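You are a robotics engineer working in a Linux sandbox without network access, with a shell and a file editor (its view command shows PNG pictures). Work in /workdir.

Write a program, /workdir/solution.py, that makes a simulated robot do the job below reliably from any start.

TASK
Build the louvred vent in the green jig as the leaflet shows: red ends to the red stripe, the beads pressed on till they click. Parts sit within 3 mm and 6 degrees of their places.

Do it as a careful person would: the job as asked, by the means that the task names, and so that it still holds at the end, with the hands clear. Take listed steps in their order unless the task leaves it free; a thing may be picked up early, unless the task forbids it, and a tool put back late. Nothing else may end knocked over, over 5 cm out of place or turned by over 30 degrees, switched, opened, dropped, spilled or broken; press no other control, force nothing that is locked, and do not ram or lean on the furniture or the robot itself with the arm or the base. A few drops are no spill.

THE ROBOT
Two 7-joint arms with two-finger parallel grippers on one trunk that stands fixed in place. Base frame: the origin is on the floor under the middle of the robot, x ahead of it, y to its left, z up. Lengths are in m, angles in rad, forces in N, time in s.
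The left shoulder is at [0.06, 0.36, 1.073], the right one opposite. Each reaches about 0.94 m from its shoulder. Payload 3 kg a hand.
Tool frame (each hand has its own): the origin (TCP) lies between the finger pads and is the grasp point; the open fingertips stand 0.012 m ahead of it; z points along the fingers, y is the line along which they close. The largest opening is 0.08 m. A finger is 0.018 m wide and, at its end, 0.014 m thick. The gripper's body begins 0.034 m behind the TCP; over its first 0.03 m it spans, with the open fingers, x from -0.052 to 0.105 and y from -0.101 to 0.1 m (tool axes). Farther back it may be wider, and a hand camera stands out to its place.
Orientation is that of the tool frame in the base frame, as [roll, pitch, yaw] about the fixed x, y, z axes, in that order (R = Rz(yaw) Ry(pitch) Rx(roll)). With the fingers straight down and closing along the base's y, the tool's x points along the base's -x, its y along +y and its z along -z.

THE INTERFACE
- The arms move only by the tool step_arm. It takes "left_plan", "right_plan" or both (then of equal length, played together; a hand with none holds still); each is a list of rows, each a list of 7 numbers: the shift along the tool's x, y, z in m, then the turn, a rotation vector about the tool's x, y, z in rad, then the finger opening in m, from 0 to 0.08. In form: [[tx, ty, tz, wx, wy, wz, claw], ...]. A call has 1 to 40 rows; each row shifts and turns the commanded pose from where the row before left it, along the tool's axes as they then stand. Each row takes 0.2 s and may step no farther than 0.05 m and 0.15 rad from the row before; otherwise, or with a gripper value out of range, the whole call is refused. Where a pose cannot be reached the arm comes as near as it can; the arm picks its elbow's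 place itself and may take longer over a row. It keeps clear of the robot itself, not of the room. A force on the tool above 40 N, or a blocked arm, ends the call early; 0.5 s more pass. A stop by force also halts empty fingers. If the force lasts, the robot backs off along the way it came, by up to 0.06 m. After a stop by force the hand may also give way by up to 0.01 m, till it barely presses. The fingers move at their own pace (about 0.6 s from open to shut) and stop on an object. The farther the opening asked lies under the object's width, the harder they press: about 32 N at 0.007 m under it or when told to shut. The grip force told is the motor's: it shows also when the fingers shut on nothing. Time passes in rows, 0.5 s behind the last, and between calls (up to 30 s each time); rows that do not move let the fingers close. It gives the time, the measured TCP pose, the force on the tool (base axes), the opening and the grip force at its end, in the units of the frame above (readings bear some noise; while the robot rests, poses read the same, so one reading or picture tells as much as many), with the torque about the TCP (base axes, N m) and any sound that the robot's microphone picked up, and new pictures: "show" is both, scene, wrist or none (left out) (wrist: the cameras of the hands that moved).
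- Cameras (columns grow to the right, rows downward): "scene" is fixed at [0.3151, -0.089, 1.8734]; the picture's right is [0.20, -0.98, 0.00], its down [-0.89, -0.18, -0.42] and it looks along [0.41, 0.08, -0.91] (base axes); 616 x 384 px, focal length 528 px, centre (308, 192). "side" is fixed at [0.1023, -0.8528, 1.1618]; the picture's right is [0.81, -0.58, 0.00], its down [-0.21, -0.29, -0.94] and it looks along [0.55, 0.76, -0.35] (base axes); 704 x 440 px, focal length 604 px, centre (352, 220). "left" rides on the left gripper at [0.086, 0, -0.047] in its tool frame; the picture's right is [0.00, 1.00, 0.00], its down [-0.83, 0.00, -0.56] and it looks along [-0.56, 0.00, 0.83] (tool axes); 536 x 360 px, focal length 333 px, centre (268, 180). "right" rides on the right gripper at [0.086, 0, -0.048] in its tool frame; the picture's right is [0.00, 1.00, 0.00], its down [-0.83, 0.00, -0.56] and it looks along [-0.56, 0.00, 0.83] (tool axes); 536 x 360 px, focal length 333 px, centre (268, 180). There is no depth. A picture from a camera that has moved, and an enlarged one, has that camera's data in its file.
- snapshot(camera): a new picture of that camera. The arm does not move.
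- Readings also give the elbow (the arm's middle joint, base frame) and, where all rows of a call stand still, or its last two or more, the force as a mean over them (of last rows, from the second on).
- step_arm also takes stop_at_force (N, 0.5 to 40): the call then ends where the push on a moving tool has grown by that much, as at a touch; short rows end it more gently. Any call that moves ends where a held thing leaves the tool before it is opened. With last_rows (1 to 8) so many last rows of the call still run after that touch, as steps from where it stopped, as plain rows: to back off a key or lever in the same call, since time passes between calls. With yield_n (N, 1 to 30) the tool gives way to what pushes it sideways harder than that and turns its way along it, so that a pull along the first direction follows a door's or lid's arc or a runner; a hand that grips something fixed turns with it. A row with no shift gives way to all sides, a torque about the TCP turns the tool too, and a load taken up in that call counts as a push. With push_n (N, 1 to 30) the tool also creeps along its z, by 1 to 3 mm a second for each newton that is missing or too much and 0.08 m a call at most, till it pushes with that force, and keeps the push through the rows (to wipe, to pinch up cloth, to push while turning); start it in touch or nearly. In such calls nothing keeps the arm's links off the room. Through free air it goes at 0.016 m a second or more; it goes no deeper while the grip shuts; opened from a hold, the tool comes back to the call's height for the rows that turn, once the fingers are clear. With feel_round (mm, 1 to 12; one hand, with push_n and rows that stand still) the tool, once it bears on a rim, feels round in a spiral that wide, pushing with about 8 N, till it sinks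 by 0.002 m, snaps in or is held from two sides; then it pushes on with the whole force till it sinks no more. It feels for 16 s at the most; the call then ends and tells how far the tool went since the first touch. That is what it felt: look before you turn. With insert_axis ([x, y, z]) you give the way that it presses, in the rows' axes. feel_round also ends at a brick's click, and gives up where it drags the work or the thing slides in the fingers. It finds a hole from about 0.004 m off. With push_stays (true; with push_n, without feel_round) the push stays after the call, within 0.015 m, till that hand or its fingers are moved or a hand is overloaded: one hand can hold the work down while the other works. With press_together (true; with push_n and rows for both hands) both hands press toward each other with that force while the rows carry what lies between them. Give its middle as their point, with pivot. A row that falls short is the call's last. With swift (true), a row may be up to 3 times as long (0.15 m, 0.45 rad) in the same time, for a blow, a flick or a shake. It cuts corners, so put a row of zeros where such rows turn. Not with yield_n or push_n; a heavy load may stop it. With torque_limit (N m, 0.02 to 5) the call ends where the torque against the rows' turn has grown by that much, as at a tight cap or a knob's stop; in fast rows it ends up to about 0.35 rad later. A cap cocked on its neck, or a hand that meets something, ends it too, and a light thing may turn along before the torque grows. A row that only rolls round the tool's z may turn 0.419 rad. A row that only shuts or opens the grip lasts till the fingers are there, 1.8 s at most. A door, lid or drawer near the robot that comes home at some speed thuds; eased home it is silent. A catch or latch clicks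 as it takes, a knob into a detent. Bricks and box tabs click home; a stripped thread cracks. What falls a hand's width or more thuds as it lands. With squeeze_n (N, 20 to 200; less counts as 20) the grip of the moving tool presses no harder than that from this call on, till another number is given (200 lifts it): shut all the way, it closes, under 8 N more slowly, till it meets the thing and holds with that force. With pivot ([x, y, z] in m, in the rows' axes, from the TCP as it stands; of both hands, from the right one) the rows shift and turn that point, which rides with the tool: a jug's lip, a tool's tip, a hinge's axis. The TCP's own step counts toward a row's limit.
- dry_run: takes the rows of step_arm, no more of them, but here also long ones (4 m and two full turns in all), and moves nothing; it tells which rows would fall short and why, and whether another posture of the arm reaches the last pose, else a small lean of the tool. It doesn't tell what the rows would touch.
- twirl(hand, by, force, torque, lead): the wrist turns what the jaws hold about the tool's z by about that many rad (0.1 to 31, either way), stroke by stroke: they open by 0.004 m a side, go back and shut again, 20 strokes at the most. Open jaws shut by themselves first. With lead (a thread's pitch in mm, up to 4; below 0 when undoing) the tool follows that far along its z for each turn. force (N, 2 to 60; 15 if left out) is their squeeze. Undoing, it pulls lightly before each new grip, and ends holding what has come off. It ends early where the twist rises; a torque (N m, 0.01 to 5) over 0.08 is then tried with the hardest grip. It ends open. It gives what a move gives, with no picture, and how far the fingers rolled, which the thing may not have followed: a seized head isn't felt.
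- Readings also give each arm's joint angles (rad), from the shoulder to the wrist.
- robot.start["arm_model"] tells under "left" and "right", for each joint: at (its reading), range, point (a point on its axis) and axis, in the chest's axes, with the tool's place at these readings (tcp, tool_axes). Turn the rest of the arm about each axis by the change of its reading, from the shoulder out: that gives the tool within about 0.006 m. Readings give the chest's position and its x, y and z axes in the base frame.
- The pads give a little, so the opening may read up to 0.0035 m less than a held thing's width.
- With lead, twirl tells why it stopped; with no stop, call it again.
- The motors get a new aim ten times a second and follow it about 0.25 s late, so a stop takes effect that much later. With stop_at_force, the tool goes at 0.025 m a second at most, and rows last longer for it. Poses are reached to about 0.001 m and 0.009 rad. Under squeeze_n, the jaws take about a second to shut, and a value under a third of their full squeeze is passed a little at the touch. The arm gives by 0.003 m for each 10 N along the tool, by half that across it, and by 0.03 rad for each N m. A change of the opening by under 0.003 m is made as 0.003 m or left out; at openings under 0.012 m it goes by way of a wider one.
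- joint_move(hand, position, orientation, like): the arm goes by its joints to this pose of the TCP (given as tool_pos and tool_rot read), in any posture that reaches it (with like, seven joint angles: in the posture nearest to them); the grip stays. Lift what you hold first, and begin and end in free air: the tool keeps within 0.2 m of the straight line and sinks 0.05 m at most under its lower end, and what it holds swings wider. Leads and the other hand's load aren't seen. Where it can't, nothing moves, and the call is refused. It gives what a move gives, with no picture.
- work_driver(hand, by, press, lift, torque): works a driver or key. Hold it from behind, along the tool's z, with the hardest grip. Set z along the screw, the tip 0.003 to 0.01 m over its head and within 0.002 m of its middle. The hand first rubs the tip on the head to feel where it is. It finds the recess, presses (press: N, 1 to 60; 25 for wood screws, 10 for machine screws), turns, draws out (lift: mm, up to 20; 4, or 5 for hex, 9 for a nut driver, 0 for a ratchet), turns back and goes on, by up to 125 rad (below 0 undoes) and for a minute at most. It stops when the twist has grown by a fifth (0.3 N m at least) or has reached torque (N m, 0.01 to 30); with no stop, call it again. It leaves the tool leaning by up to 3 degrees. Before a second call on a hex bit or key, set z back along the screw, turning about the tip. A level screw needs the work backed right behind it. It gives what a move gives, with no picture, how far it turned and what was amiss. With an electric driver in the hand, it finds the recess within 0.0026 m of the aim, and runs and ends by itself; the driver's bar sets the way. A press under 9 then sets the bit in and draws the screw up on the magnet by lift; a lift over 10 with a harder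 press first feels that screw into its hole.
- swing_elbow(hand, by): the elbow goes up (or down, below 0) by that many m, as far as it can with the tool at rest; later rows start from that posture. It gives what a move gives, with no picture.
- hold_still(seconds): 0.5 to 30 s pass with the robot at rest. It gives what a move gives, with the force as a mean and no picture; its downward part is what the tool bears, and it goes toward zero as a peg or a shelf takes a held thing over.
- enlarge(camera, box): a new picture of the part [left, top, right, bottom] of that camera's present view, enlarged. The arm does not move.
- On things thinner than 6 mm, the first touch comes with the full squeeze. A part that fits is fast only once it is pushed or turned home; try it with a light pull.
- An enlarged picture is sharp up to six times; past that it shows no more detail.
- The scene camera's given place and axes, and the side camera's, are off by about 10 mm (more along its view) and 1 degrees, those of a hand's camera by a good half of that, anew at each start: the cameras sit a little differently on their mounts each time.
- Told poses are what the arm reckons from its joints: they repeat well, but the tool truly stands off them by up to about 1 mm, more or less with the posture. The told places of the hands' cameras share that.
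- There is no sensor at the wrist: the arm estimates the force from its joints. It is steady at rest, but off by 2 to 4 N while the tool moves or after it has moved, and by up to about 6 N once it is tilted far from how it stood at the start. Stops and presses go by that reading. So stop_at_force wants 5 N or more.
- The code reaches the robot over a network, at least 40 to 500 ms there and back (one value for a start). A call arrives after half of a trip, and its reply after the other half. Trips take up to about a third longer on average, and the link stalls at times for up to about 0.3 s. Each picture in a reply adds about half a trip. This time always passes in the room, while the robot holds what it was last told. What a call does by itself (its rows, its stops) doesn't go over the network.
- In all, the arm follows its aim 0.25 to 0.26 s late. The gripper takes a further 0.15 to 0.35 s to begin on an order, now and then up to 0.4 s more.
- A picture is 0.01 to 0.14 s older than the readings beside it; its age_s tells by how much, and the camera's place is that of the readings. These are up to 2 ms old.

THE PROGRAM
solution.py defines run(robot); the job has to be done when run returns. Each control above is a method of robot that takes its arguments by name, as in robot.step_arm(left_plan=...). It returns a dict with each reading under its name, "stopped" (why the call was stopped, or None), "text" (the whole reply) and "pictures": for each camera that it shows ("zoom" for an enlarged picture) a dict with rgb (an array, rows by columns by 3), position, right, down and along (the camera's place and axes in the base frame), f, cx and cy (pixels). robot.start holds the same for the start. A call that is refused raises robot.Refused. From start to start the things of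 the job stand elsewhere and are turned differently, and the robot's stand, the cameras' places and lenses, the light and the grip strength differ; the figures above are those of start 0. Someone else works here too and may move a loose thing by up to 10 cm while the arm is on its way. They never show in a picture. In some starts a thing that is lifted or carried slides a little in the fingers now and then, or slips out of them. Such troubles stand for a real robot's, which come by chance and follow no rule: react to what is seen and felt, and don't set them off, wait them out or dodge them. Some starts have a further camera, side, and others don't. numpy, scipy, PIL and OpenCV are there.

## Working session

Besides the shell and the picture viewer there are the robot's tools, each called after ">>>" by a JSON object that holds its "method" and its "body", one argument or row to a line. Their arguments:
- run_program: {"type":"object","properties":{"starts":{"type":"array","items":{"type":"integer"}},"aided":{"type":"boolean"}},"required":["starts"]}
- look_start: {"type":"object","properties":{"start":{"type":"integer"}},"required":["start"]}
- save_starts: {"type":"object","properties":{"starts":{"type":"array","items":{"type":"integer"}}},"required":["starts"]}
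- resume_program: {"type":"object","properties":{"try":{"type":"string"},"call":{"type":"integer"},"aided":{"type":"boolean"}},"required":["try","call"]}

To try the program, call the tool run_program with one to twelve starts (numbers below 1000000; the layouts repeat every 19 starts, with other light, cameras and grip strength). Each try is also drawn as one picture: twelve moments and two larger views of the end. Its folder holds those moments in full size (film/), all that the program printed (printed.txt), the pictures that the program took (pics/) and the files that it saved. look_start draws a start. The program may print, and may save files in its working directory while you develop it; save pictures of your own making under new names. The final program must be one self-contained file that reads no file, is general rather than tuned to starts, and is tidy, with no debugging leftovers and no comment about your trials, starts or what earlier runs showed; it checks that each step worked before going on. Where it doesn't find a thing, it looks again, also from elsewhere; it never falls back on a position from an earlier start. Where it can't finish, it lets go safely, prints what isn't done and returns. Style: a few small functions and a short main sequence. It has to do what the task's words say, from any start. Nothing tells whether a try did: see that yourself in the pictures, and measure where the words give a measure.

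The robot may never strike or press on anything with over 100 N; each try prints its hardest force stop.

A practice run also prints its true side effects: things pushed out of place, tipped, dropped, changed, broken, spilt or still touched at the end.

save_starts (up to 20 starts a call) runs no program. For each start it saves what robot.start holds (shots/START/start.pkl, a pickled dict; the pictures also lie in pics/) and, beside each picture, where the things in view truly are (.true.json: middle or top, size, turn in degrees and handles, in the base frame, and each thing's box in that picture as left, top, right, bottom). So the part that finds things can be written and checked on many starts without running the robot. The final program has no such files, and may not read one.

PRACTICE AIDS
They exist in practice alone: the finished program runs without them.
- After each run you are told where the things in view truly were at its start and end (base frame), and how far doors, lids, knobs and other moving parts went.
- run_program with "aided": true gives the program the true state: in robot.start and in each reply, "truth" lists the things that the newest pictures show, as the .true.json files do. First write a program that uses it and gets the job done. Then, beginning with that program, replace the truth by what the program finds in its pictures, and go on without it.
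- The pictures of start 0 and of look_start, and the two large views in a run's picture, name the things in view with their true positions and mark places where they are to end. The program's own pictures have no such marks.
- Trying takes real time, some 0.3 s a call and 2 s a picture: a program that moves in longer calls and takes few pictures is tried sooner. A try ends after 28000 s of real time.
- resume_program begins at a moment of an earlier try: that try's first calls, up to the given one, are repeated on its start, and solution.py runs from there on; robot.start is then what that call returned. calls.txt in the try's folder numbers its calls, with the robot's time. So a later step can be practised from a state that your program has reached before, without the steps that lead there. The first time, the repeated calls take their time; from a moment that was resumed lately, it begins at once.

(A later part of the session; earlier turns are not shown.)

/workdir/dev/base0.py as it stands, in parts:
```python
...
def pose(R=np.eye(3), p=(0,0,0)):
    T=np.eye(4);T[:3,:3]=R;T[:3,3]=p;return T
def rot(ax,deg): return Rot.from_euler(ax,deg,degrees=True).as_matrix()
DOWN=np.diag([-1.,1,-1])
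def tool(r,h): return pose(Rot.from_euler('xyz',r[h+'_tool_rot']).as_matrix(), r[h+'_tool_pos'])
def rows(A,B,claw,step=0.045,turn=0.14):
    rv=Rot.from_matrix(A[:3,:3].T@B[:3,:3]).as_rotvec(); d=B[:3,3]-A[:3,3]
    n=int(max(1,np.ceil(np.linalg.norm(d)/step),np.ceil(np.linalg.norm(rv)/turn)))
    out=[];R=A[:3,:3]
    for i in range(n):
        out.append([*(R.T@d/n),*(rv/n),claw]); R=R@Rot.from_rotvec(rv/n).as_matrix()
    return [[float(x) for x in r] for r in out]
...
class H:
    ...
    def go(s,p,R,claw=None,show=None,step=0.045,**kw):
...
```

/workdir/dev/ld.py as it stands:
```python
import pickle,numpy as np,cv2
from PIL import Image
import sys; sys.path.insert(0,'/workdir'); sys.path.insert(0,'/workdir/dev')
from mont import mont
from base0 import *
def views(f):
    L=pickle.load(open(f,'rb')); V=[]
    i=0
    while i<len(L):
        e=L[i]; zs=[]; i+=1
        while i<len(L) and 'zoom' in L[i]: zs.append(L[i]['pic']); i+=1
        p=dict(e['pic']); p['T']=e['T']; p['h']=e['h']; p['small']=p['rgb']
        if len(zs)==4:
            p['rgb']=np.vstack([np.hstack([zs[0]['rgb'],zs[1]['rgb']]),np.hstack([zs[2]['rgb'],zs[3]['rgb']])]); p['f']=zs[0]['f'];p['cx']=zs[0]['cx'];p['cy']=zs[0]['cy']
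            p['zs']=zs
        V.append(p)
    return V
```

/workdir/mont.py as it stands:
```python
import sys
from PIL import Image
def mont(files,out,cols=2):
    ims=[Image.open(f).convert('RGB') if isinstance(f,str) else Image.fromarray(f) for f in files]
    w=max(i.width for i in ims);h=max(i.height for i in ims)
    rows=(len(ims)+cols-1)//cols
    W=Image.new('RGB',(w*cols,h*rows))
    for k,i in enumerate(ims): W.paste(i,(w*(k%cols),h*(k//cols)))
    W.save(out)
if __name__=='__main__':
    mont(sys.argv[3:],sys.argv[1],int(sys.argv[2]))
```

View /workdir/pics/v9.png

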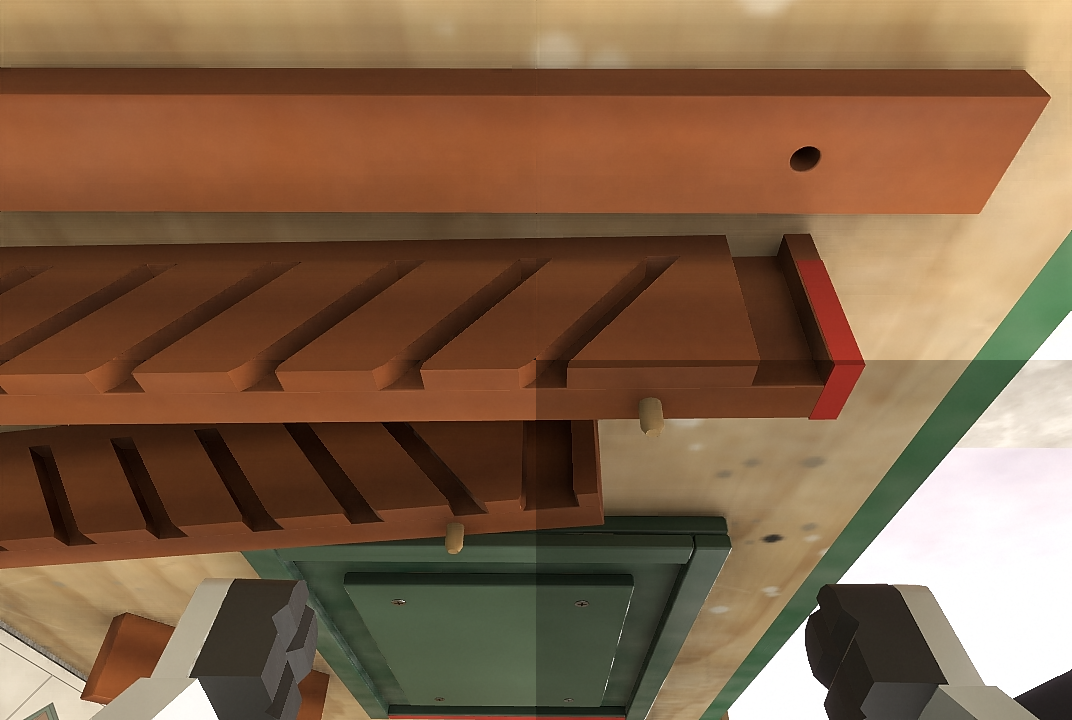

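View /workdir/pics/a.png

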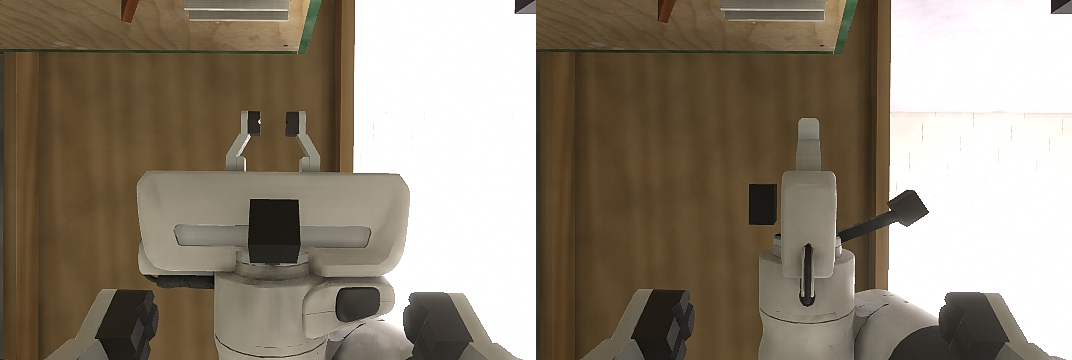

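```bash
cd /workdir; python3 - <<'E'
s=open('dev/ld.py').read()
s=s.replace("p['zs']=zs","p['zs']=zs\n            for k in ('position','right','down','along'): p[k]=np.mean([z[k] for z in zs[1:]],0)")
s+='''
def camT(p):
    R=np.array([p['right'],p['down'],p['along']]).T; u,_,vt=np.linalg.svd(R); return pose(u@vt,p['position'])
def dT(x): return pose(Rot.from_rotvec(x[3:6]).as_matrix(),x[:3])
def pj(p,C,X):
    d=(np.atleast_2d(X)-C[:3,3])@C[:3,:3]
    return np.c_[p['cx']+p['f']*d[:,0]/d[:,2]-0.5,p['cy']+p['f']*d[:,1]/d[:,2]-0.5]
def ray(p,C,uv):
    return C[:3,:3]@np.array([(uv[0]+0.5-p['cx'])/p['f'],(uv[1]+0.5-p['cy'])/p['f'],1])
def hit(p,C,uv,z,ax=2):
    d=ray(p,C,uv); return C[:3,3]+d*(z-C[ax,3])/d[ax]
'''
open('dev/ld.py','w').write(s)
E
cat > t.py <<'E'
from dev.ld import *
from scipy.optimize import least_squares
V=views('runs/005_start0/log2.pkl')
def screws(v):
    im=v['rgb'].astype(float); 
    g=(im[...,1]-im[...,0])/(im.sum(2)+30)
    m=(cv2.GaussianBlur(g,(0,0),0.8)>0.05).astype(np.uint8)
    n,lab,st,ce=cv2.connectedComponentsWithStats(1-m)
    out=[]
    for i in range(1,n):
        if 40<st[i,4]<900 and st[i,4]>0.55*st[i,2]*st[i,3] and max(st[i,2:4])<2.2*min(st[i,2:4]): out.append(ce[i])
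    return out
obs=[]
S0=np.array([[0.655,-0.06],[0.655,0.12],[0.755,-0.06],[0.755,0.12]])
for i,v in enumerate(V[:7]):
    C=camT(v)
    for uv in screws(v):
        X=hit(v,C,uv,0.735); k=np.argmin(np.linalg.norm(S0-X[:2],axis=1))
        if np.linalg.norm(S0[k]-X[:2])<0.03: obs.append((i,k,uv)); print(i,k,uv,X)
def res(x):
    D=dT(x[:6]); S=x[6:].reshape(4,3)
    return np.concatenate([pj(V[i],camT(V[i])@D,S[k])[0]-uv for i,k,uv in obs])
x=np.r_[np.zeros(6),np.c_[S0,[.735]*4].ravel()]
s=least_squares(res,x,loss='soft_l1'); print(s.x[:3]*1000,np.degrees(s.x[3:6]),s.x[6:].reshape(4,3)); print(s.fun.reshape(-1,2).T)
print(np.sqrt(np.diag(np.linalg.inv(s.jac.T@s.jac)))*1000)
np.save('dev/D0.npy',s.x)
E
python3 t.py
```

```text
0 0 [314.0909 199.0996] [ 0.6311 -0.0525  0.735 ]
0 0 [348.628  276.9085] [ 0.663  -0.0448  0.735 ]
0 2 [380.7409 460.9409] [ 0.7609 -0.0449  0.735 ]
1 0 [536.0496 152.4935] [ 0.6567 -0.0437  0.735 ]
1 2 [319.3949 275.375 ] [ 0.7551 -0.0445  0.735 ]
2 2 [401.2262 166.2699] [ 0.7526 -0.0477  0.735 ]
2 0 [648.6198 167.7972] [ 0.6542 -0.0471  0.735 ]
2 3 [419.4797 600.7846] [0.7538 0.1483 0.735 ]
3 2 [353.326  219.7133] [ 0.7536 -0.0438  0.735 ]
4 0 [319.5428 300.5592] [ 0.6676 -0.0461  0.735 ]
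4 2 [376.3333 422.0741] [ 0.7665 -0.0462  0.735 ]
5 3 [906.7832 252.1678] [0.7676 0.147  0.735 ]
5 0 [361.1857 414.2152] [ 0.6665 -0.0501  0.735 ]
5 0 [334.7226 450.3114] [ 0.6699 -0.0805  0.735 ]
5 2 [534.0519 498.4935] [ 0.7655 -0.0509  0.735 ]
6 0 [525.3836 424.8443] [ 0.6588 -0.0452  0.735 ]
[-4.5875 -1.4841 -9.2635] [-0.0292 -0.1057 -0.7101] [[ 0.6591 -0.0515  0.7394]
 [ 0.6494  0.1471  0.7404]
 [ 0.7596 -0.051   0.7382]
 [ 0.759   0.1497  0.7381]]
[[ 34.0221  -0.515   -0.2125  -0.1622  -0.1274   0.2404   1.1335  -0.5716  -0.3241  -0.2912   0.9727  -0.5573  -1.7143  24.7488  -0.4478   0.1943]
 [ 77.999    0.19     0.3778   0.0208  -0.1441  -0.3148  -0.5604   0.6607   0.4637  -0.5042  -1.1563  -0.1984   1.1209 -34.9753  -0.0166   0.0076]]Traceback (most recent call last):
  File "/workdir/t.py", line 25, in <module>
    print(np.sqrt(np.diag(np.linalg.inv(s.jac.T@s.jac)))*1000)
                          ~~~~~~~~~~~~~^^^^^^^^^^^^^^^
    ainv = _umath_linalg.inv(a, signature=signature)
    raise LinAlgError("Singular matrix")
numpy.linalg.LinAlgError: Singular matrix
```

```bash
cd /workdir; sed -i 's/^S0=.*/S0=np.array([[0.659,-0.05],[0.659,0.15],[0.759,-0.05],[0.759,0.15]])/; s/<0.03: obs.append((i,k,uv)); print(i,k,uv,X)/<0.016: obs.append((i,k,uv))/' t.py; cat >> t.py <<'E'
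S=s.x[6:].reshape(4,3)
print([np.linalg.norm(S[a]-S[b]) for a,b in [(0,1),(2,3),(0,2),(1,3)]])
E
python3 t.py
```

```text
[-5.4847 -1.8295 -9.4338] [-0.1189  0.0532 -0.7218] [[ 0.6596 -0.0515  0.739 ]
 [ 0.6586  0.1491  0.7382]
 [ 0.7598 -0.051   0.7383]
 [ 0.7589  0.1496  0.738 ]]
[[ 0.1227  0.148  -0.2098  0.1153 -0.6039 -0.3194 -0.7068 -0.6054  0.0134  0.2096 -0.2353  0.0076  0.0117  0.7631  2.3418  1.0253  1.8394 -0.5374 -1.0322 -0.5313 -0.2475  0.391 ]
 [ 0.4781  0.7308  0.4178  0.5047  0.146  -0.1267  0.0406  0.2678 -0.6389 -0.6833 -0.0359  0.598   0.0302 -0.8224 -0.9463 -1.2181 -0.3267  0.5094 -0.0765  0.6148 -0.2339 -0.0018]]
[1.4138 1.042  1.4072 2.7257 4.9233 5.0886 0.4902 0.4887 0.873  0.9942 0.6978 0.8306 0.6847 0.5885 0.6821 0.8282 0.8869 0.7178]
[np.float64(0.20067854566018528), np.float64(0.2005986257778602), np.float64(0.10027701467217792), np.float64(0.10023345602044995)]
```

View /workdir/pics/v6.png

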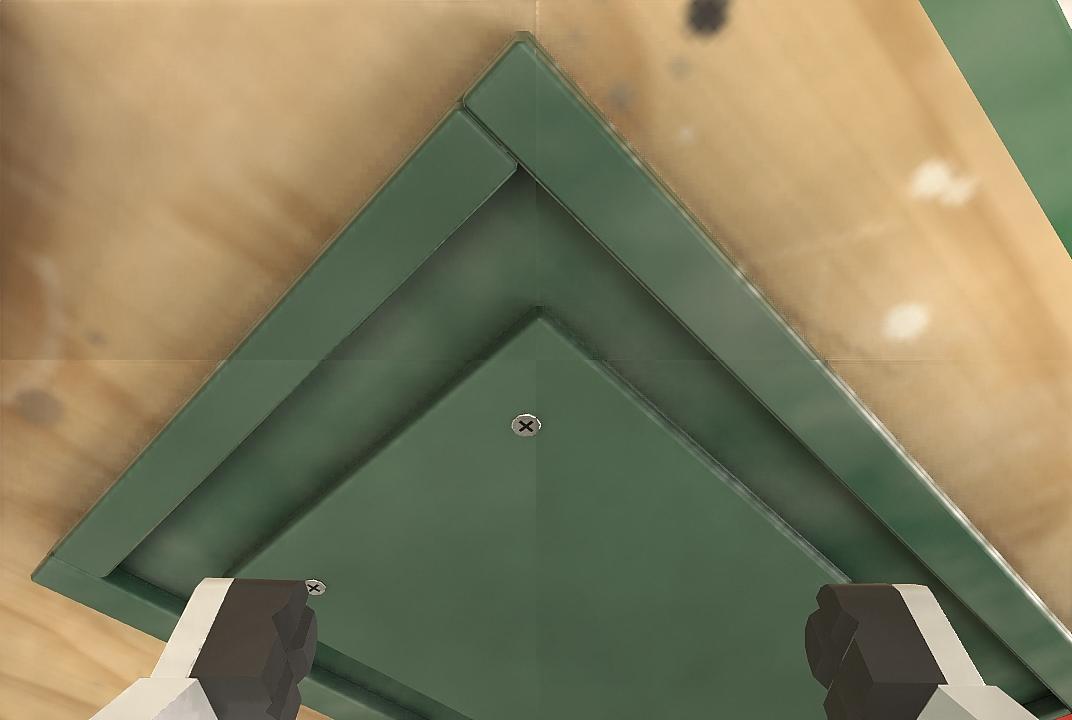

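```bash
cd /workdir; cat >> dev/ld.py <<'E'
def rect(v,C,O,a,b,na,nb,res):
    """plane patch: O + i*res*a (columns) + j*res*b (rows)"""
    i,j=np.meshgrid(np.arange(na),np.arange(nb))
    X=np.array(O)+i[...,None]*res*np.array(a)+j[...,None]*res*np.array(b)
    uv=pj(v,C,X.reshape(-1,3)).reshape(nb,na,2).astype(np.float32)
    return cv2.remap(v['rgb'],uv[...,0],uv[...,1],cv2.INTER_CUBIC)
E
cat > t.py <<'E'
from dev.ld import *
V=views('runs/005_start0/log2.pkl')
x=np.load('dev/D0.npy'); D=dT(x)
S=x[6:].reshape(4,3); c=S.mean(0); ey=(S[1]-S[0]+S[3]-S[2]); ey[2]=0; ey/=np.linalg.norm(ey); ex=np.array([ey[1],-ey[0],0])
print(c,ex)
res=0.0001
strips=[]
for (a,b,lo,hi,b0) in [(ex,ey,-.13,-.06,-.05),(ex,ey,.06,.13,-.05),(ey,ex,-.18,-.11,-.03),(ey,ex,.11,.18,-.03)]:
    rowsI=[]
    for i in range(7):
        v=V[i];C=camT(v)@D
        im=rect(v,C,c+a*lo+b*b0,a,b,700,500,res).astype(float)
        pr=np.median(im,0)
        pr=np.clip(pr*1.6,0,255)
        st=np.repeat(pr[None],36,0).astype(np.uint8).copy()
        d=(c+a*(lo+hi)/2+b*(b0+.025)-C[:3,3]); 
        cv2.putText(st,f'{i} slope {d@a/-d[2]:.2f}',(2,12),0,0.45,(255,255,0),1)
        rowsI.append(st)
    sc=np.zeros((30,700,3),np.uint8)
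    for k in range(0,700,10):
        cv2.line(sc,(k,0),(k,12 if k%50==0 else 5),(255,255,255))
        if k%100==0: cv2.putText(sc,f'{lo*1000+k/10:.0f}',(k,27),0,0.45,(255,255,255),1)
    strips.append(np.vstack(rowsI+[sc]))
mont(strips,'pics/a.png',2)
E
python3 t.py
```

```text
[0.7092 0.0491 0.7384] [1.     0.0047 0.    ]
```

View /workdir/pics/a.png

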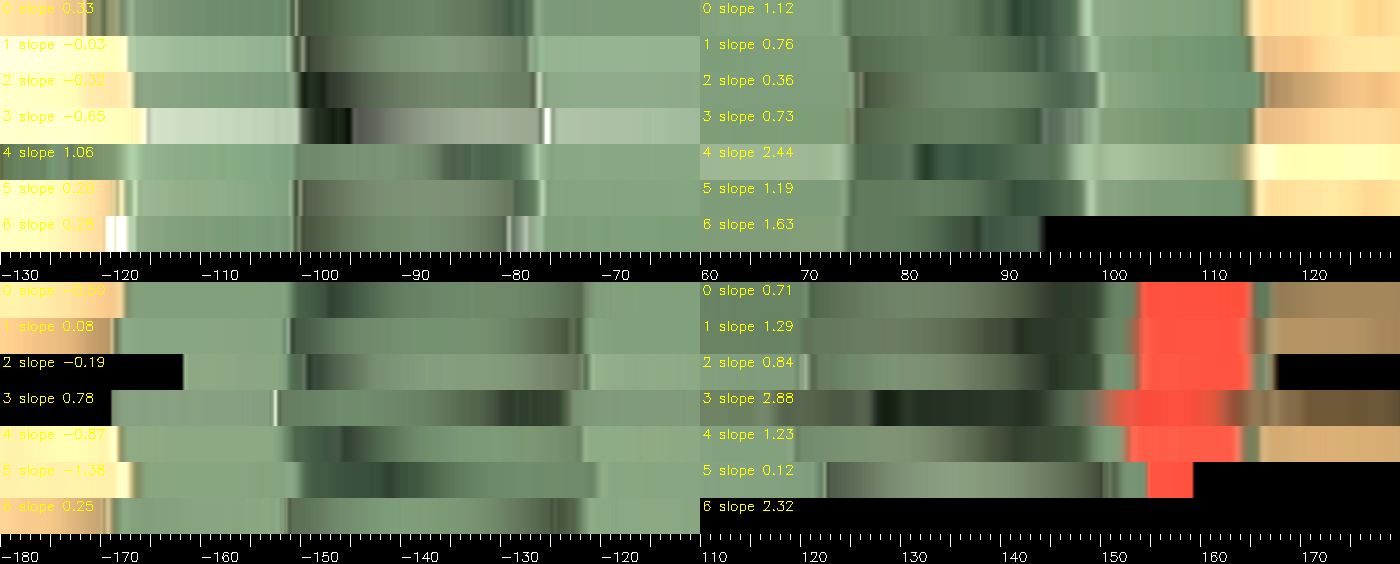

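```bash
cd /workdir; cat > t.py <<'E'
from dev.ld import *
V=views('runs/005_start0/log2.pkl')
x=np.load('dev/D0.npy'); D=dT(x)
a=np.radians(1.0); ex=np.array([np.cos(a),np.sin(a),0]); ey=np.array([-ex[1],ex[0],0]); ez=np.array([0,0,1.])
c=np.array([0.755,-0.275,0.722])
res=0.0002
out=[]
def ruler(n,lo,res):
    sc=np.zeros((24,n,3),np.uint8)
    for k in range(0,int(n*res*1000),2):
        u=int(round(k/1000/res)); cv2.line(sc,(u,0),(u,10 if k%10==0 else 4),(255,255,255))
        if k%10==0: cv2.putText(sc,f'{lo*1000+k:.0f}',(u-8,22),0,0.4,(255,255,255),1)
    return sc
def g(im): return np.clip(255*(im/255.)**0.6*1.15,0,255).astype(np.uint8)
for i in (8,9):
    v=V[i];C=camT(v)@D
    im=g(rect(v,C,c-0.16*ex-0.011*ey+0.06*ez,ex,-ez,1600,325,res))
    for k in range(0,61,10): cv2.line(im,(0,k*5),(25,k*5),(0,0,255)); cv2.putText(im,str(60-k),(0,k*5+12),0,.4,(0,0,255))
    out+= [im,ruler(1600,-.16,res)]
for i in (7,11,12):
    v=V[i];C=camT(v)@D
    im=g(rect(v,C,c-0.16*ex+0.015*ey+0.05*ez,ex,-ey,1600,150,res))
    for k in range(0,31,5): cv2.line(im,(0,k*5),(25,k*5),(0,0,255)); cv2.putText(im,str(15-k),(0,k*5+12),0,.4,(0,0,255))
    out+= [im]
out+=[ruler(1600,-.16,res)]
Image.fromarray(np.vstack(out)).save('pics/a.png')
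E
python3 t.py
```

```text
(no output)
```

View /workdir/pics/a.png

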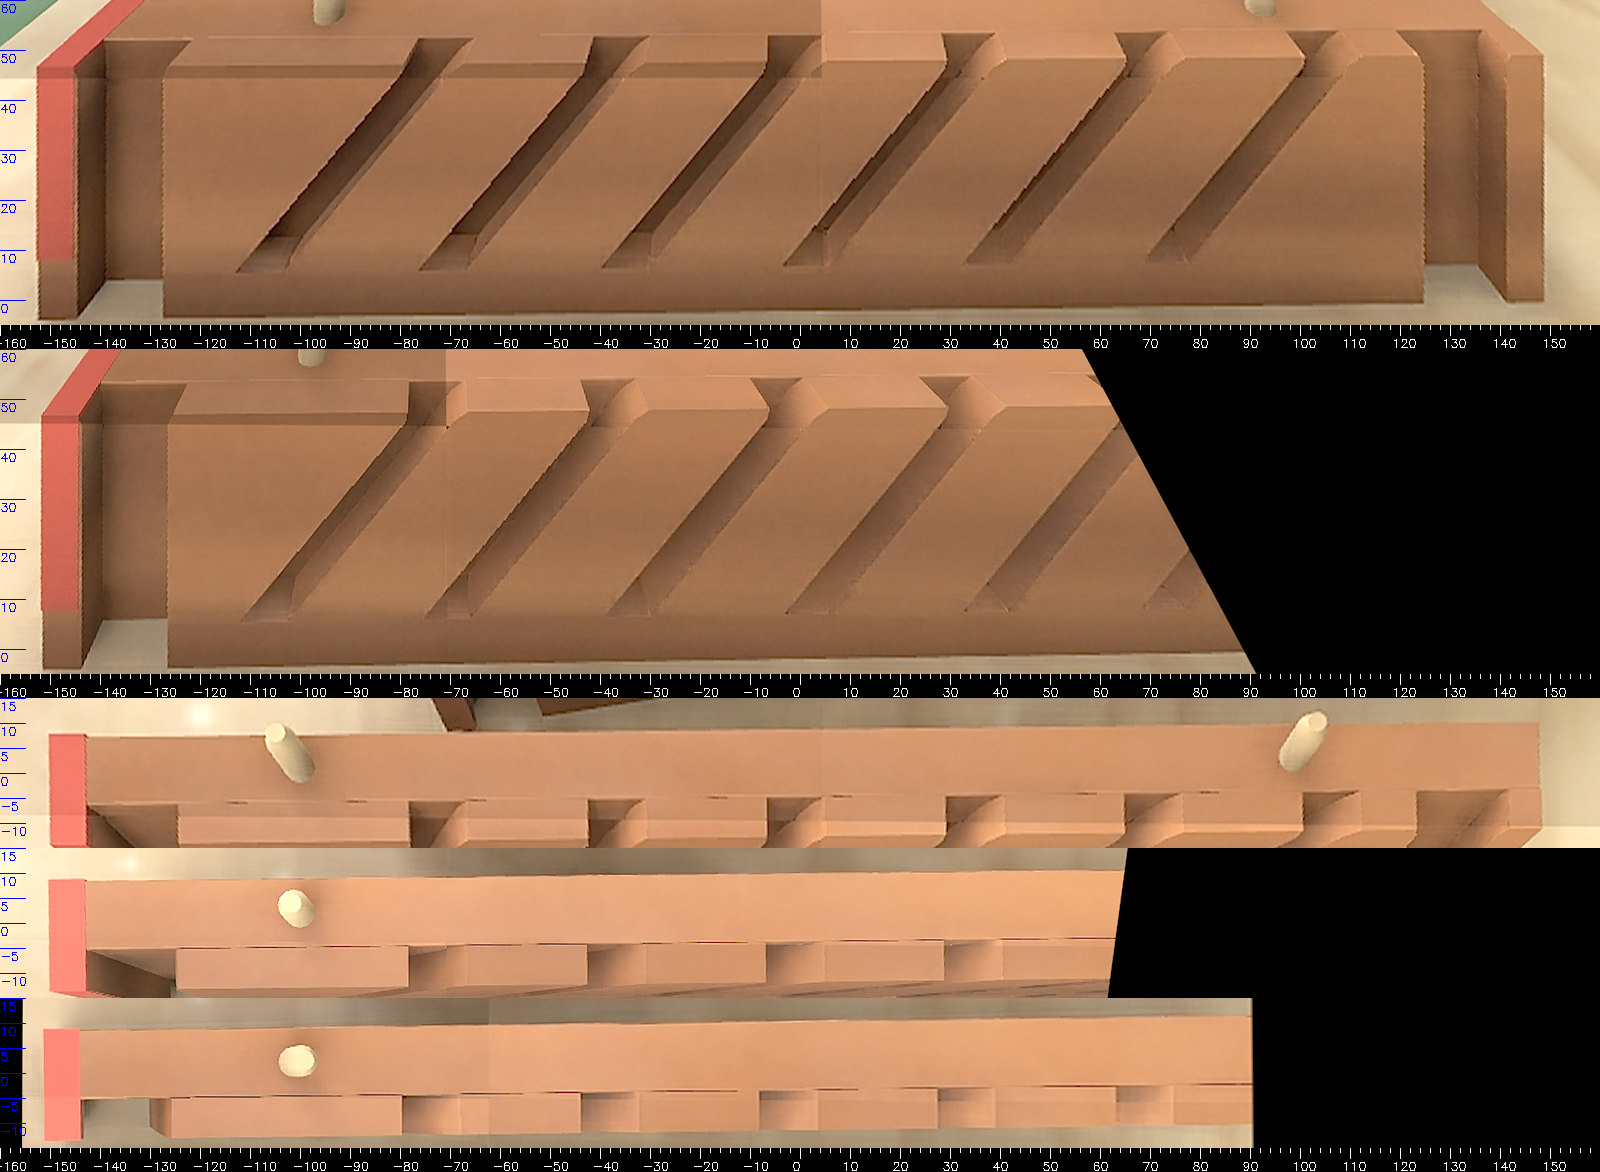

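```bash
cd /workdir; cat > t.py <<'E'
from dev.ld import *
V=views('runs/005_start0/log2.pkl')
x=np.load('dev/D0.npy'); D=dT(x)
res=0.0004
def grid(im,x0,y0,sx=1,sy=1):
    im=im.copy()
    for k in range(0,im.shape[1],25):
        cv2.line(im,(k,0),(k,im.shape[0]),(0,200,255) if k%125==0 else (0,90,200),1) if k%50==0 else None
        if k%50==0: cv2.putText(im,f'{x0+sx*k*res*1000:.0f}',(k+1,10),0,.35,(255,255,0))
    for k in range(0,im.shape[0],50):
        cv2.line(im,(0,k),(im.shape[1],k),(0,90,200),1); cv2.putText(im,f'{y0+sy*k*res*1000:.0f}',(0,k-1),0,.35,(255,255,0))
    return im
# view 14: closing axis along x, seen from the block side
v=V[14];C=camT(v)@D
a=grid(rect(v,C,(0.5995-0.12,0.15-0.012,1.0005+0.18),(1,0,0),(0,0,-1),600,500,res),-120,180,1,-1)
v=V[15];C=camT(v)@D
b=grid(rect(v,C,(0.5997+0.08,0.2,1.0005+0.18),(-1,0,0),(0,0,-1),600,500,res),-80,180,1,-1)
mont([a,b],'pics/a.png')
L=views('runs/004_start0/log1.pkl')
S=pickle.load(open('shots/0/start.pkl','rb'))['pictures']
v=S['scene'];C=camT(v)
res=0.002
im=rect(v,C,(1.4,0.9,0.722),(0,-1,0),(-1,0,0),850,500,res)
Image.fromarray(grid(im,900,1400,-1,-1)).save('pics/b.png')
mont(['pics/a.png','pics/b.png'],'pics/a.png',1)
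E
python3 t.py
```

```text
(no output)
```

View /workdir/pics/a.png

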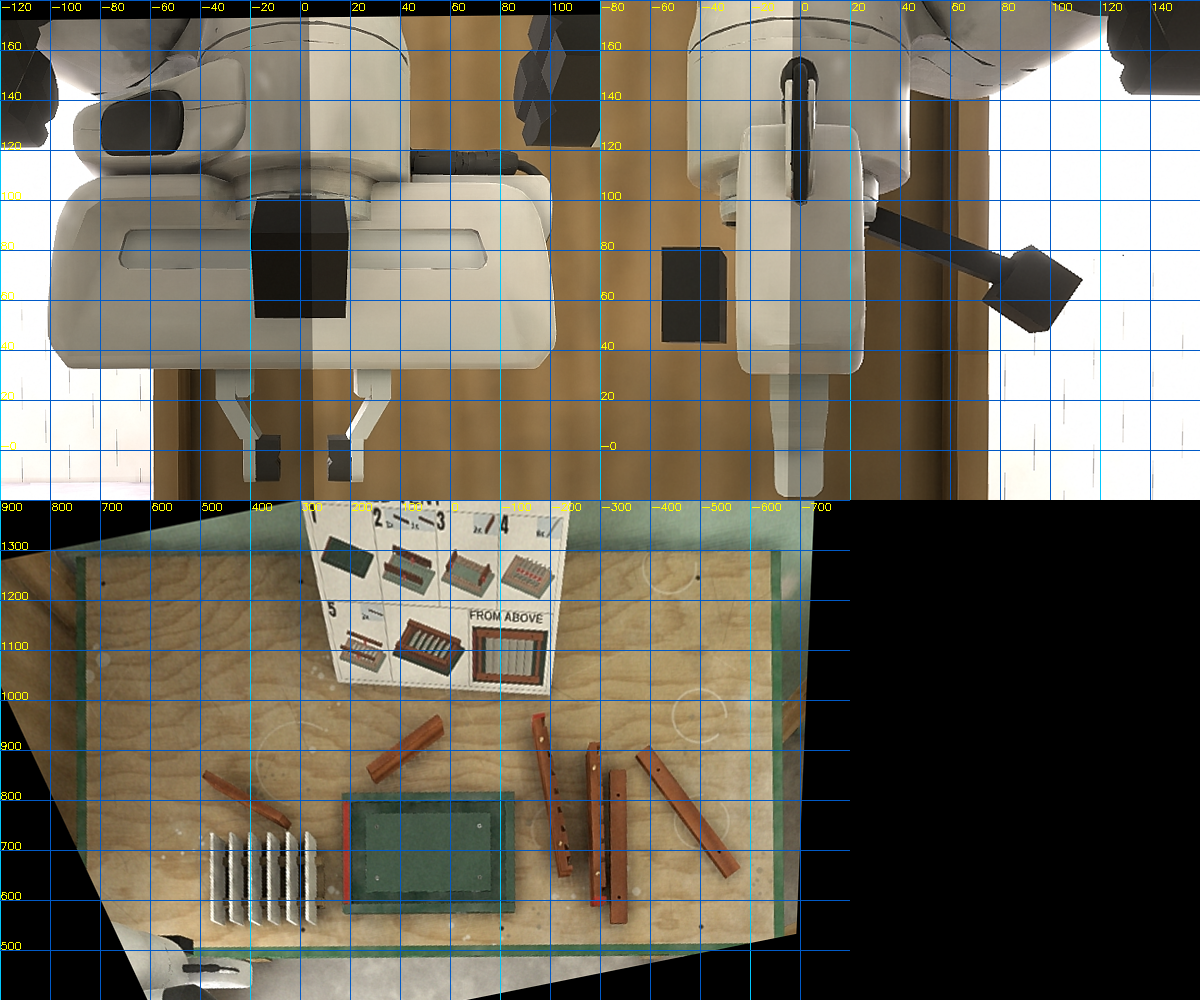

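```bash
cd /workdir; cat dev/base0.py > solution.py; cat >> solution.py <<'E'
def err(r,h,B):
    M=tool(r,h); return np.r_[(M[:3,3]-B[:3,3])*1000,np.degrees(Rot.from_matrix(M[:3,:3]@B[:3,:3].T).as_rotvec())].round(2)
def run(robot):
    try: print(open('/workdir/mont.py').read()[:20])
    except Exception as e: print('noread',e)
    R=H(robot,'right')
    for p,Q in (((0.70,-0.1,0.88),rot('x',40)@DOWN),((0.797,0.0,0.86),rot('x',30)@rot('z',-90)@DOWN)):
        R.go(p,Q)
        for i in range(3):
            r=robot.hold_still(seconds=0.5); print(' hold',err(r,'right',R.T),r['time_s'])
        p=np.array(p)
        for d in ((0.0005,0,0),(0.0005,0,0),(0.0005,0,0),(-0.001,0,0),(0,0.001,0),(0,-0.0005,0),(0,0,-0.01),(0,0,-0.01)):
            p=p+d; B=pose(Q,p)
            r=robot.step_arm(right_plan=rows(R.T,B,0.08,0.002)+[[0,0,0,0,0,0,0.08]]*2); R.T=B
            print(' d',d,err(r,'right',B),r['right_contact_force'],r['time_s'])
        for a in (0.2,0.2,-0.3):
            Q=rot('z',a)@Q; B=pose(Q,p)
            r=robot.step_arm(right_plan=rows(R.T,B,0.08,0.002)+[[0,0,0,0,0,0,0.08]]*2); R.T=B
            print(' a',a,err(r,'right',B))
    d=robot.dry_run(right_plan=[[0,0,0,0,0,0.5,0.08],[0.0,0.3,0,0,0,0,0.08]]); print(d)
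    d=robot.dry_run(right_plan=[[0,0,0,0,0,-0.5,0.08]]); print(d)
    d=robot.dry_run(right_plan=[[0,-0.3,0,0,0,0,0.08]]); print(d)
    print(r.keys()); print(r['text'])
E
```

```text
(no output)
```

>>> {"method": "run_program", "body": {
  "starts": [0]
}}

```text
start 0: the program ran to its end; ended at 49 s after 33 calls; force stops 0; side effects: none; picture: runs/006_start0/film.png
truly, at the start (base frame, m): near stile middle [0.811, -0.19, 0.751], turned -170.0 degrees; far stile middle [0.755, -0.275, 0.751], turned 1.0 degrees; end rail middle [0.906, 0.091, 0.747], turned 36.0 degrees; end rail middle [0.81, 0.398, 0.747], turned -30.0 degrees; louvre slat middle [0.655, 0.455, 0.751], turned -90.0 degrees; louvre slat middle [0.655, 0.419, 0.751], turned -90.0 degrees; louvre slat middle [0.655, 0.383, 0.751], turned -90.0 degrees; louvre slat middle [0.655, 0.347, 0.751], turned -90.0 degrees; louvre slat middle [0.655, 0.311, 0.751], turned -90.0 degrees; louvre slat middle [0.655, 0.275, 0.751], turned -90.0 degrees; face bead middle [0.72, -0.322, 0.728], turned 0.0 degrees; face bead middle [0.788, -0.459, 0.728], turned 36.0 degrees
truly, at the end (base frame, m): near stile middle [0.811, -0.19, 0.751], turned -170.0 degrees; far stile middle [0.755, -0.275, 0.751], turned 1.0 degrees; end rail middle [0.906, 0.091, 0.747], turned 36.0 degrees; end rail middle [0.81, 0.398, 0.747], turned -30.0 degrees; louvre slat middle [0.655, 0.455, 0.751], turned -90.0 degrees; louvre slat middle [0.655, 0.419, 0.751], turned -90.0 degrees; louvre slat middle [0.655, 0.383, 0.751], turned -90.0 degrees; louvre slat middle [0.655, 0.347, 0.751], turned -90.0 degrees; louvre slat middle [0.655, 0.311, 0.751], turned -90.0 degrees; louvre slat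 middle [0.655, 0.275, 0.751], turned -90.0 degrees; face bead middle [0.72, -0.322, 0.728], turned 0.0 degrees; face bead middle [0.788, -0.459, 0.728], turned 36.0 degrees; vent leaflet middle [1.133, 0.012, 0.855], turned -94.0 degrees
[-0.4  -0.1  -0.4  -0.09 -0.08 -0.15] [0.0, -0.5, -2.7] 35.3
 d (-0.001, 0, 0) [ 0.6  -0.1  -0.4  -0.09 -0.08 -0.15] [0.0, -0.4, -2.8] 36.6
 d (0, 0.001, 0) [ 0.7  -0.2  -0.6  -0.09 -0.08 -0.15] [0.0, -1.7, -1.5] 37.9
 d (0, -0.0005, 0) [ 0.7   0.3  -0.6  -0.09 -0.08 -0.15] [0.0, -1.7, -1.5] 39.2
 d (0, 0, -0.01) [ 0.1   0.1   0.1  -0.09 -0.08 -0.15] [-0.8, -1.0, -0.3] 41.5
 d (0, 0, -0.01) [ 0.   -0.1   0.5  -0.09 -0.08 -0.15] [1.0, -1.5, 1.0] 43.8
 a 0.2 [-0.1  -0.1   0.5  -0.09 -0.08 -0.35]
 a 0.2 [ 0.   -0.1   0.5  -0.09 -0.08 -0.03]
 a -0.3 [-0.1  -0.1   0.5  -0.09 -0.08 -0.25]
{'stopped': None, 'text': 'right hand would fall short: row 2 (row 2: joint 7 at its end (1 is at the shoulder); short by 0.271 m and 0.0 rad; no clear posture reaches the last pose from here)', 'right hand would fall short': 'row 2 (row 2: joint 7 at its end (1 is at the shoulder); short by 0.271 m and 0.0 rad; no clear posture reaches the last pose from here)', 'pictures': {}}
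{'stopped': None, 'text': 'every row is in reach', 'every row is in reach': '', 'pictures': {}}
{'stopped': None, 'text': 'every row is in reach', 'every row is in reach': '', 'pictures': {}}
dict_keys(['stopped', 'text', 'time_s', 'left_tool_pos', 'left_tool_rot', 'left_contact_force', 'left_mean force', 'left_ft_torque', 'left_finger_gap', 'left_grip_force', 'left_joint angles', 'left_elbow', 'right_tool_pos', 'right_tool_rot', 'right_contact_force', 'right_mean force', 'right_ft_torque', 'right_finger_gap', 'right_grip_force', 'right_joint angles', 'right_elbow', "right joints allow a turn about the tool's z of", 'chest position', 'chest axes', 'pictures'])
time_s: 47.7
left_tool_pos: [0.437, 0.3753, 0.9778]
left_tool_rot: [3.141, 0.0, 3.14]
left_contact_force: [-1.1, -0.8, -0.7]
left_mean force: [-1.05, -0.83, -0.84]
left_ft_torque: [-0.02, 0.0, -0.06]
left_finger_gap: 0.08
left_grip_force: 0.0
left_joint angles: [-0.084, -0.382, 0.045, 2.735, 0.024, 0.789, -0.059]
left_elbow: [0.019, 0.3531, 1.3971]
right_tool_pos: [0.7974, 0.0004, 0.8405]
right_tool_rot: [3.14, -0.522, 1.569]
right_contact_force: [0.1, -0.3, 0.6]
right_mean force: [0.01, -0.32, 0.59]
right_ft_torque: [-0.07, 0.13, -0.02]
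right_finger_gap: 0.08
right_grip_force: 0.0
right_joint angles: [0.389, 1.134, -0.03, 0.941, 0.637, 0.958, 1.606]
right_elbow: [0.358, -0.24, 1.1318]
right joints allow a turn about the tool's z of: [0.524, -5.585]
chest position: [0.0, 0.0, 1.0731]
chest axes: [[1.0, 0.0, 0.0], [0.0, 1.0, 0.0], [0.0, 0.0, 1.0]]
```

```bash
cd /workdir; head -c 3600 $(ls -d runs/* | tail -1)/printed.txt
```

```text
import sys
from PIL 
right to [ 0.7  -0.1   0.88] err mm [ 0.2 -0.8  0. ] deg [ 0.0837 -0.0002 -0.2058] None [1.6, 0.6, -2.5] 0.08 [-0.044, 0.663, 0.37, 1.759, 0.733, 0.712, -0.321] 4.0
 hold [ 0.2  -0.9   0.    0.03 -0.   -0.21] 5.2
 hold [ 0.2  -0.9   0.    0.14 -0.   -0.21] 6.4
 hold [ 0.2  -0.9   0.   -0.03  0.   -0.21] 7.6
 d (0.0005, 0, 0) [ 0.5   0.3  -0.1  -0.03  0.   -0.09] [-0.2, 1.0, -3.1] 9.6
 d (0.0005, 0, 0) [ 0.1   0.2  -0.1   0.08 -0.   -0.21] [-0.2, 1.1, -3.1] 10.9
 d (0.0005, 0, 0) [-0.4   0.2  -0.1   0.03 -0.   -0.21] [-0.3, 1.0, -3.1] 12.2
 d (-0.001, 0, 0) [ 0.6   0.2  -0.1   0.03 -0.   -0.21] [-0.3, 1.0, -3.1] 13.5
 d (0, 0.001, 0) [ 0.4   0.2   0.    0.03 -0.   -0.21] [-0.9, -1.8, -4.2] 14.8
 d (0, -0.0005, 0) [ 0.4   0.7   0.    0.03 -0.   -0.21] [-1.0, -1.8, -4.3] 16.1
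 d (0, 0, -0.01) [ 0.1   0.2  -0.3   0.03 -0.   -0.21] [1.0, -0.4, -0.3] 18.4
 d (0, 0, -0.01) [ 0.4  -0.1  -0.4   0.03 -0.   -0.21] [0.5, -2.0, -0.4] 20.7
 a 0.2 [ 0.5  -0.2  -0.3   0.03  0.    0.18]
 a 0.2 [ 0.5  -0.1  -0.3  -0.03 -0.   -0.08]
 a -0.3 [ 0.5  -0.1  -0.3  -0.03 -0.    0.22]
right to [0.797 0.    0.86 ] err mm [ 0.1 -0.1 -0.8] deg [-0.2063 -0.029  -0.2344] None [0.6, -1.2, -2.3] 0.08 [0.391, 1.098, -0.037, 0.96, 0.635, 0.976, 1.616] 27.8
 hold [ 0.2  -0.4  -0.3  -0.09 -0.08 -0.15] 29.0
 hold [ 0.2  -0.4  -0.4  -0.09 -0.08 -0.15] 30.2
 hold [ 0.2  -0.4  -0.4  -0.09 -0.08 -0.15] 31.4
 d (0.0005, 0, 0) [-0.3  -0.4  -0.4  -0.09 -0.08 -0.15] [-0.1, 0.3, -2.6] 32.7
 d (0.0005, 0, 0) [ 0.1  -0.1  -0.4  -0.09 -0.08 -0.15] [0.0, -0.4, -2.8] 34.0
 d (0.0005, 0, 0) [-0.4  -0.1  -0.4  -0.09 -0.08 -0.15] [0.0, -0.5, -2.7] 35.3
 d (-0.001, 0, 0) [ 0.6  -0.1  -0.4  -0.09 -0.08 -0.15] [0.0, -0.4, -2.8] 36.6
 d (0, 0.001, 0) [ 0.7  -0.2  -0.6  -0.09 -0.08 -0.15] [0.0, -1.7, -1.5] 37.9
 d (0, -0.0005, 0) [ 0.7   0.3  -0.6  -0.09 -0.08 -0.15] [0.0, -1.7, -1.5] 39.2
 d (0, 0, -0.01) [ 0.1   0.1   0.1  -0.09 -0.08 -0.15] [-0.8, -1.0, -0.3] 41.5
 d (0, 0, -0.01) [ 0.   -0.1   0.5  -0.09 -0.08 -0.15] [1.0, -1.5, 1.0] 43.8
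 a 0.2 [-0.1  -0.1   0.5  -0.09 -0.08 -0.35]
 a 0.2 [ 0.   -0.1   0.5  -0.09 -0.08 -0.03]
 a -0.3 [-0.1  -0.1   0.5  -0.09 -0.08 -0.25]
{'stopped': None, 'text': 'right hand would fall short: row 2 (row 2: joint 7 at its end (1 is at the shoulder); short by 0.271 m and 0.0 rad; no clear posture reaches the last pose from here)', 'right hand would fall short': 'row 2 (row 2: joint 7 at its end (1 is at the shoulder); short by 0.271 m and 0.0 rad; no clear posture reaches the last pose from here)', 'pictures': {}}
{'stopped': None, 'text': 'every row is in reach', 'every row is in reach': '', 'pictures': {}}
{'stopped': None, 'text': 'every row is in reach', 'every row is in reach': '', 'pictures': {}}
dict_keys(['stopped', 'text', 'time_s', 'left_tool_pos', 'left_tool_rot', 'left_contact_force', 'left_mean force', 'left_ft_torque', 'left_finger_gap', 'left_grip_force', 'left_joint angles', 'left_elbow', 'right_tool_pos', 'right_tool_rot', 'right_contact_force', 'right_mean force', 'right_ft_torque', 'right_finger_gap', 'right_grip_force', 'right_joint angles', 'right_elbow', "right joints allow a turn about the tool's z of", 'chest position', 'chest axes', 'pictures'])
time_s: 47.7
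left_tool_pos: [0.437, 0.3753, 0.9778]
left_tool_rot: [3.141, 0.0, 3.14]
left_contact_force: [-1.1, -0.8, -0.7]
left_mean force: [-1.05, -0.83, -0.84]
left_ft_torque: [-0.02, 0.0, -0.06]
left_finger_gap: 0.08
left_grip_force: 0.0
left_joint angles: [-0.084, -0.382, 0.045, 2.735, 0.024, 0.789, -0.059]
left_elbow: [0.019, 0.3531, 1.3971]
right_tool_pos: [0.797
```

```bash
cd /workdir; cat > dev/truth.py <<'E'
import json,glob,pickle,numpy as np
def truth(s):
    seen={}
    for f in glob.glob(f'/workdir/shots/{s%19}/pics/*.true.json'):
        for t in json.load(open(f))['things']:
            seen[(t['name'],tuple(t['centre']))]=t
    return list(seen.values())
def jig_y(s): return min(t['centre'][1] for t in truth(s) if 'slat' in t['name'])-0.225
E
cat > t.py <<'E'
from dev.ld import *
from dev.truth import *
def samp(p,X):
    C=camT(p); uv=np.round(pj(p,C,X)).astype(int); h,w,_=p['rgb'].shape
    ok=(uv[:,0]>0)&(uv[:,0]<w)&(uv[:,1]>0)&(uv[:,1]<(h if p['f']!=332.9 else 280))
    return p['rgb'][uv[ok,1],uv[ok,0]].astype(float)
def ch(c): c=c+4; return np.c_[np.log(c[:,0]/c[:,1]),np.log(c[:,1]/c[:,2]),c.mean(1)]
rng=np.random.default_rng(0)
for s in range(19):
    P=pickle.load(open(f'shots/{s}/start.pkl','rb'))['pictures']; jy=jig_y(s)
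    line=f'{s:2d}'
    for cam in ('scene','left','right'):
        p=P[cam]
        X=np.c_[rng.uniform(.55,1.0,20000),rng.uniform(-.65,.65,20000)+jy,np.full(20000,.722)]
        c=ch(samp(p,X)); t=np.median(c,0)
        br=c[(c[:,0]>t[0]+0.22)]; gr=c[c[:,0]<t[0]-0.3]
        f=lambda a:'%5.2f %4.2f %3d'%tuple(np.median(a,0)) if len(a)>20 else ' '*14
        line+=f' |{f(c)} b{f(br)} g{f(gr)[:5]}'
    print(line)
E
python3 t.py
```

```text
 0 | 0.16 0.32 116 b 0.50 0.47  81 g-0.23 | 0.12 0.26 126 b 1.03 0.20  87 g-0.25 | 0.18 0.34 151 b 0.56 0.52  81 g     
 1 | 0.15 0.28 113 b 0.47 0.37  88 g-0.22 | 0.16 0.26  97 b 0.58 0.53  66 g-0.22 | 0.17 0.31  97 b 0.52 0.45  72 g-0.22
 2 | 0.16 0.29  76 b 0.50 0.43  56 g-0.22 | 0.29 0.35  76 b 0.70 0.65  55 g-0.10 | 0.17 0.30  75 b 0.55 0.50  67 g-0.21
 3 | 0.29 0.36  99 b 0.63 0.50  72 g-0.08 | 0.14 0.25  96 b 0.53 0.44  68 g-0.24 | 0.13 0.25  63 b 0.52 0.44  66 g-0.25
 4 | 0.19 0.30 100 b 0.52 0.42  71 g-0.19 | 0.17 0.28  98 b 0.56 0.49  63 g-0.22 | 0.16 0.25  76 b 0.59 0.53  69 g-0.20
 5 | 0.16 0.31  87 b 0.49 0.45  63 g-0.21 | 0.19 0.34  95 b 0.64 0.38  62 g-0.17 | 0.22 0.36  81 b 0.59 0.56  72 g-0.17
 6 | 0.15 0.28 106 b 0.48 0.41  78 g-0.22 | 0.16 0.29 124 b 0.55 0.53  76 g-0.23 | 0.15 0.24  66 b 0.54 0.44  70 g-0.22
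 7 | 0.06 0.24 109 b 0.40 0.37  77 g-0.33 | 0.14 0.25 104 b 1.00 0.18  86 g-0.23 | 0.14 0.27  82 b 0.51 0.45  83 g-0.23
 8 | 0.18 0.33  87 b 0.52 0.49  63 g-0.21 | 0.18 0.33  87 b 1.16 0.28  66 g-0.20 | 0.09 0.30  59 b 0.59 0.59  57 g-0.23
 9 | 0.14 0.27 116 b 0.48 0.40  86 g-0.23 | 0.15 0.26  64 b 0.56 0.53  55 g-0.22 | 0.17 0.27  83 b 0.53 0.43  75 g-0.21
10 | 0.17 0.29  93 b 0.52 0.49  62 g-0.21 | 0.16 0.29  83 b 0.59 0.60  60 g-0.23 | 0.16 0.30  80 b 0.53 0.50  66 g-0.24
11 | 0.15 0.31 106 b 0.47 0.43  78 g-0.22 | 0.15 0.31  96 b 0.56 0.58  69 g-0.22 | 0.11 0.27  76 b 0.51 0.49  71 g-0.25
12 | 0.19 0.27 102 b 0.53 0.43  71 g-0.19 | 0.17 0.27 100 b 0.57 0.48  69 g-0.22 | 0.14 0.25  71 b 0.52 0.44  74 g-0.25
13 | 0.19 0.36  86 b 0.50 0.47  68 g-0.18 | 0.16 0.32  94 b 0.58 0.60  68 g-0.23 | 0.13 0.28  83 b 0.51 0.50  73 g-0.26
14 | 0.15 0.25  88 b 0.49 0.42  63 g-0.25 | 0.11 0.19  78 b 1.04 0.14  64 g-0.28 | 0.13 0.23  78 b 0.51 0.44  70 g-0.27
15 | 0.19 0.32 114 b 0.52 0.46  77 g-0.18 | 0.19 0.34  93 b 0.61 0.60  46 g-0.20 | 0.18 0.34  90 b 0.55 0.51  72 g-0.21
16 | 0.18 0.29 107 b 0.52 0.43  81 g-0.20 | 0.17 0.34  77 b 0.62 0.66  62 g-0.23 | 0.17 0.35  68 b 0.56 0.56  65 g-0.22
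17 | 0.15 0.31 104 b 0.47 0.46  76 g-0.23 | 0.11 0.22  86 b 0.61 0.20  79 g-0.27 | 0.12 0.25  79 b 0.51 0.47  78 g-0.25
18 | 0.18 0.25  85 b 0.52 0.42  63 g-0.21 | 0.18 0.26  84 b 0.59 0.54  66 g-0.21 | 0.15 0.22  71 b 0.57 0.46  60 g-0.23
```

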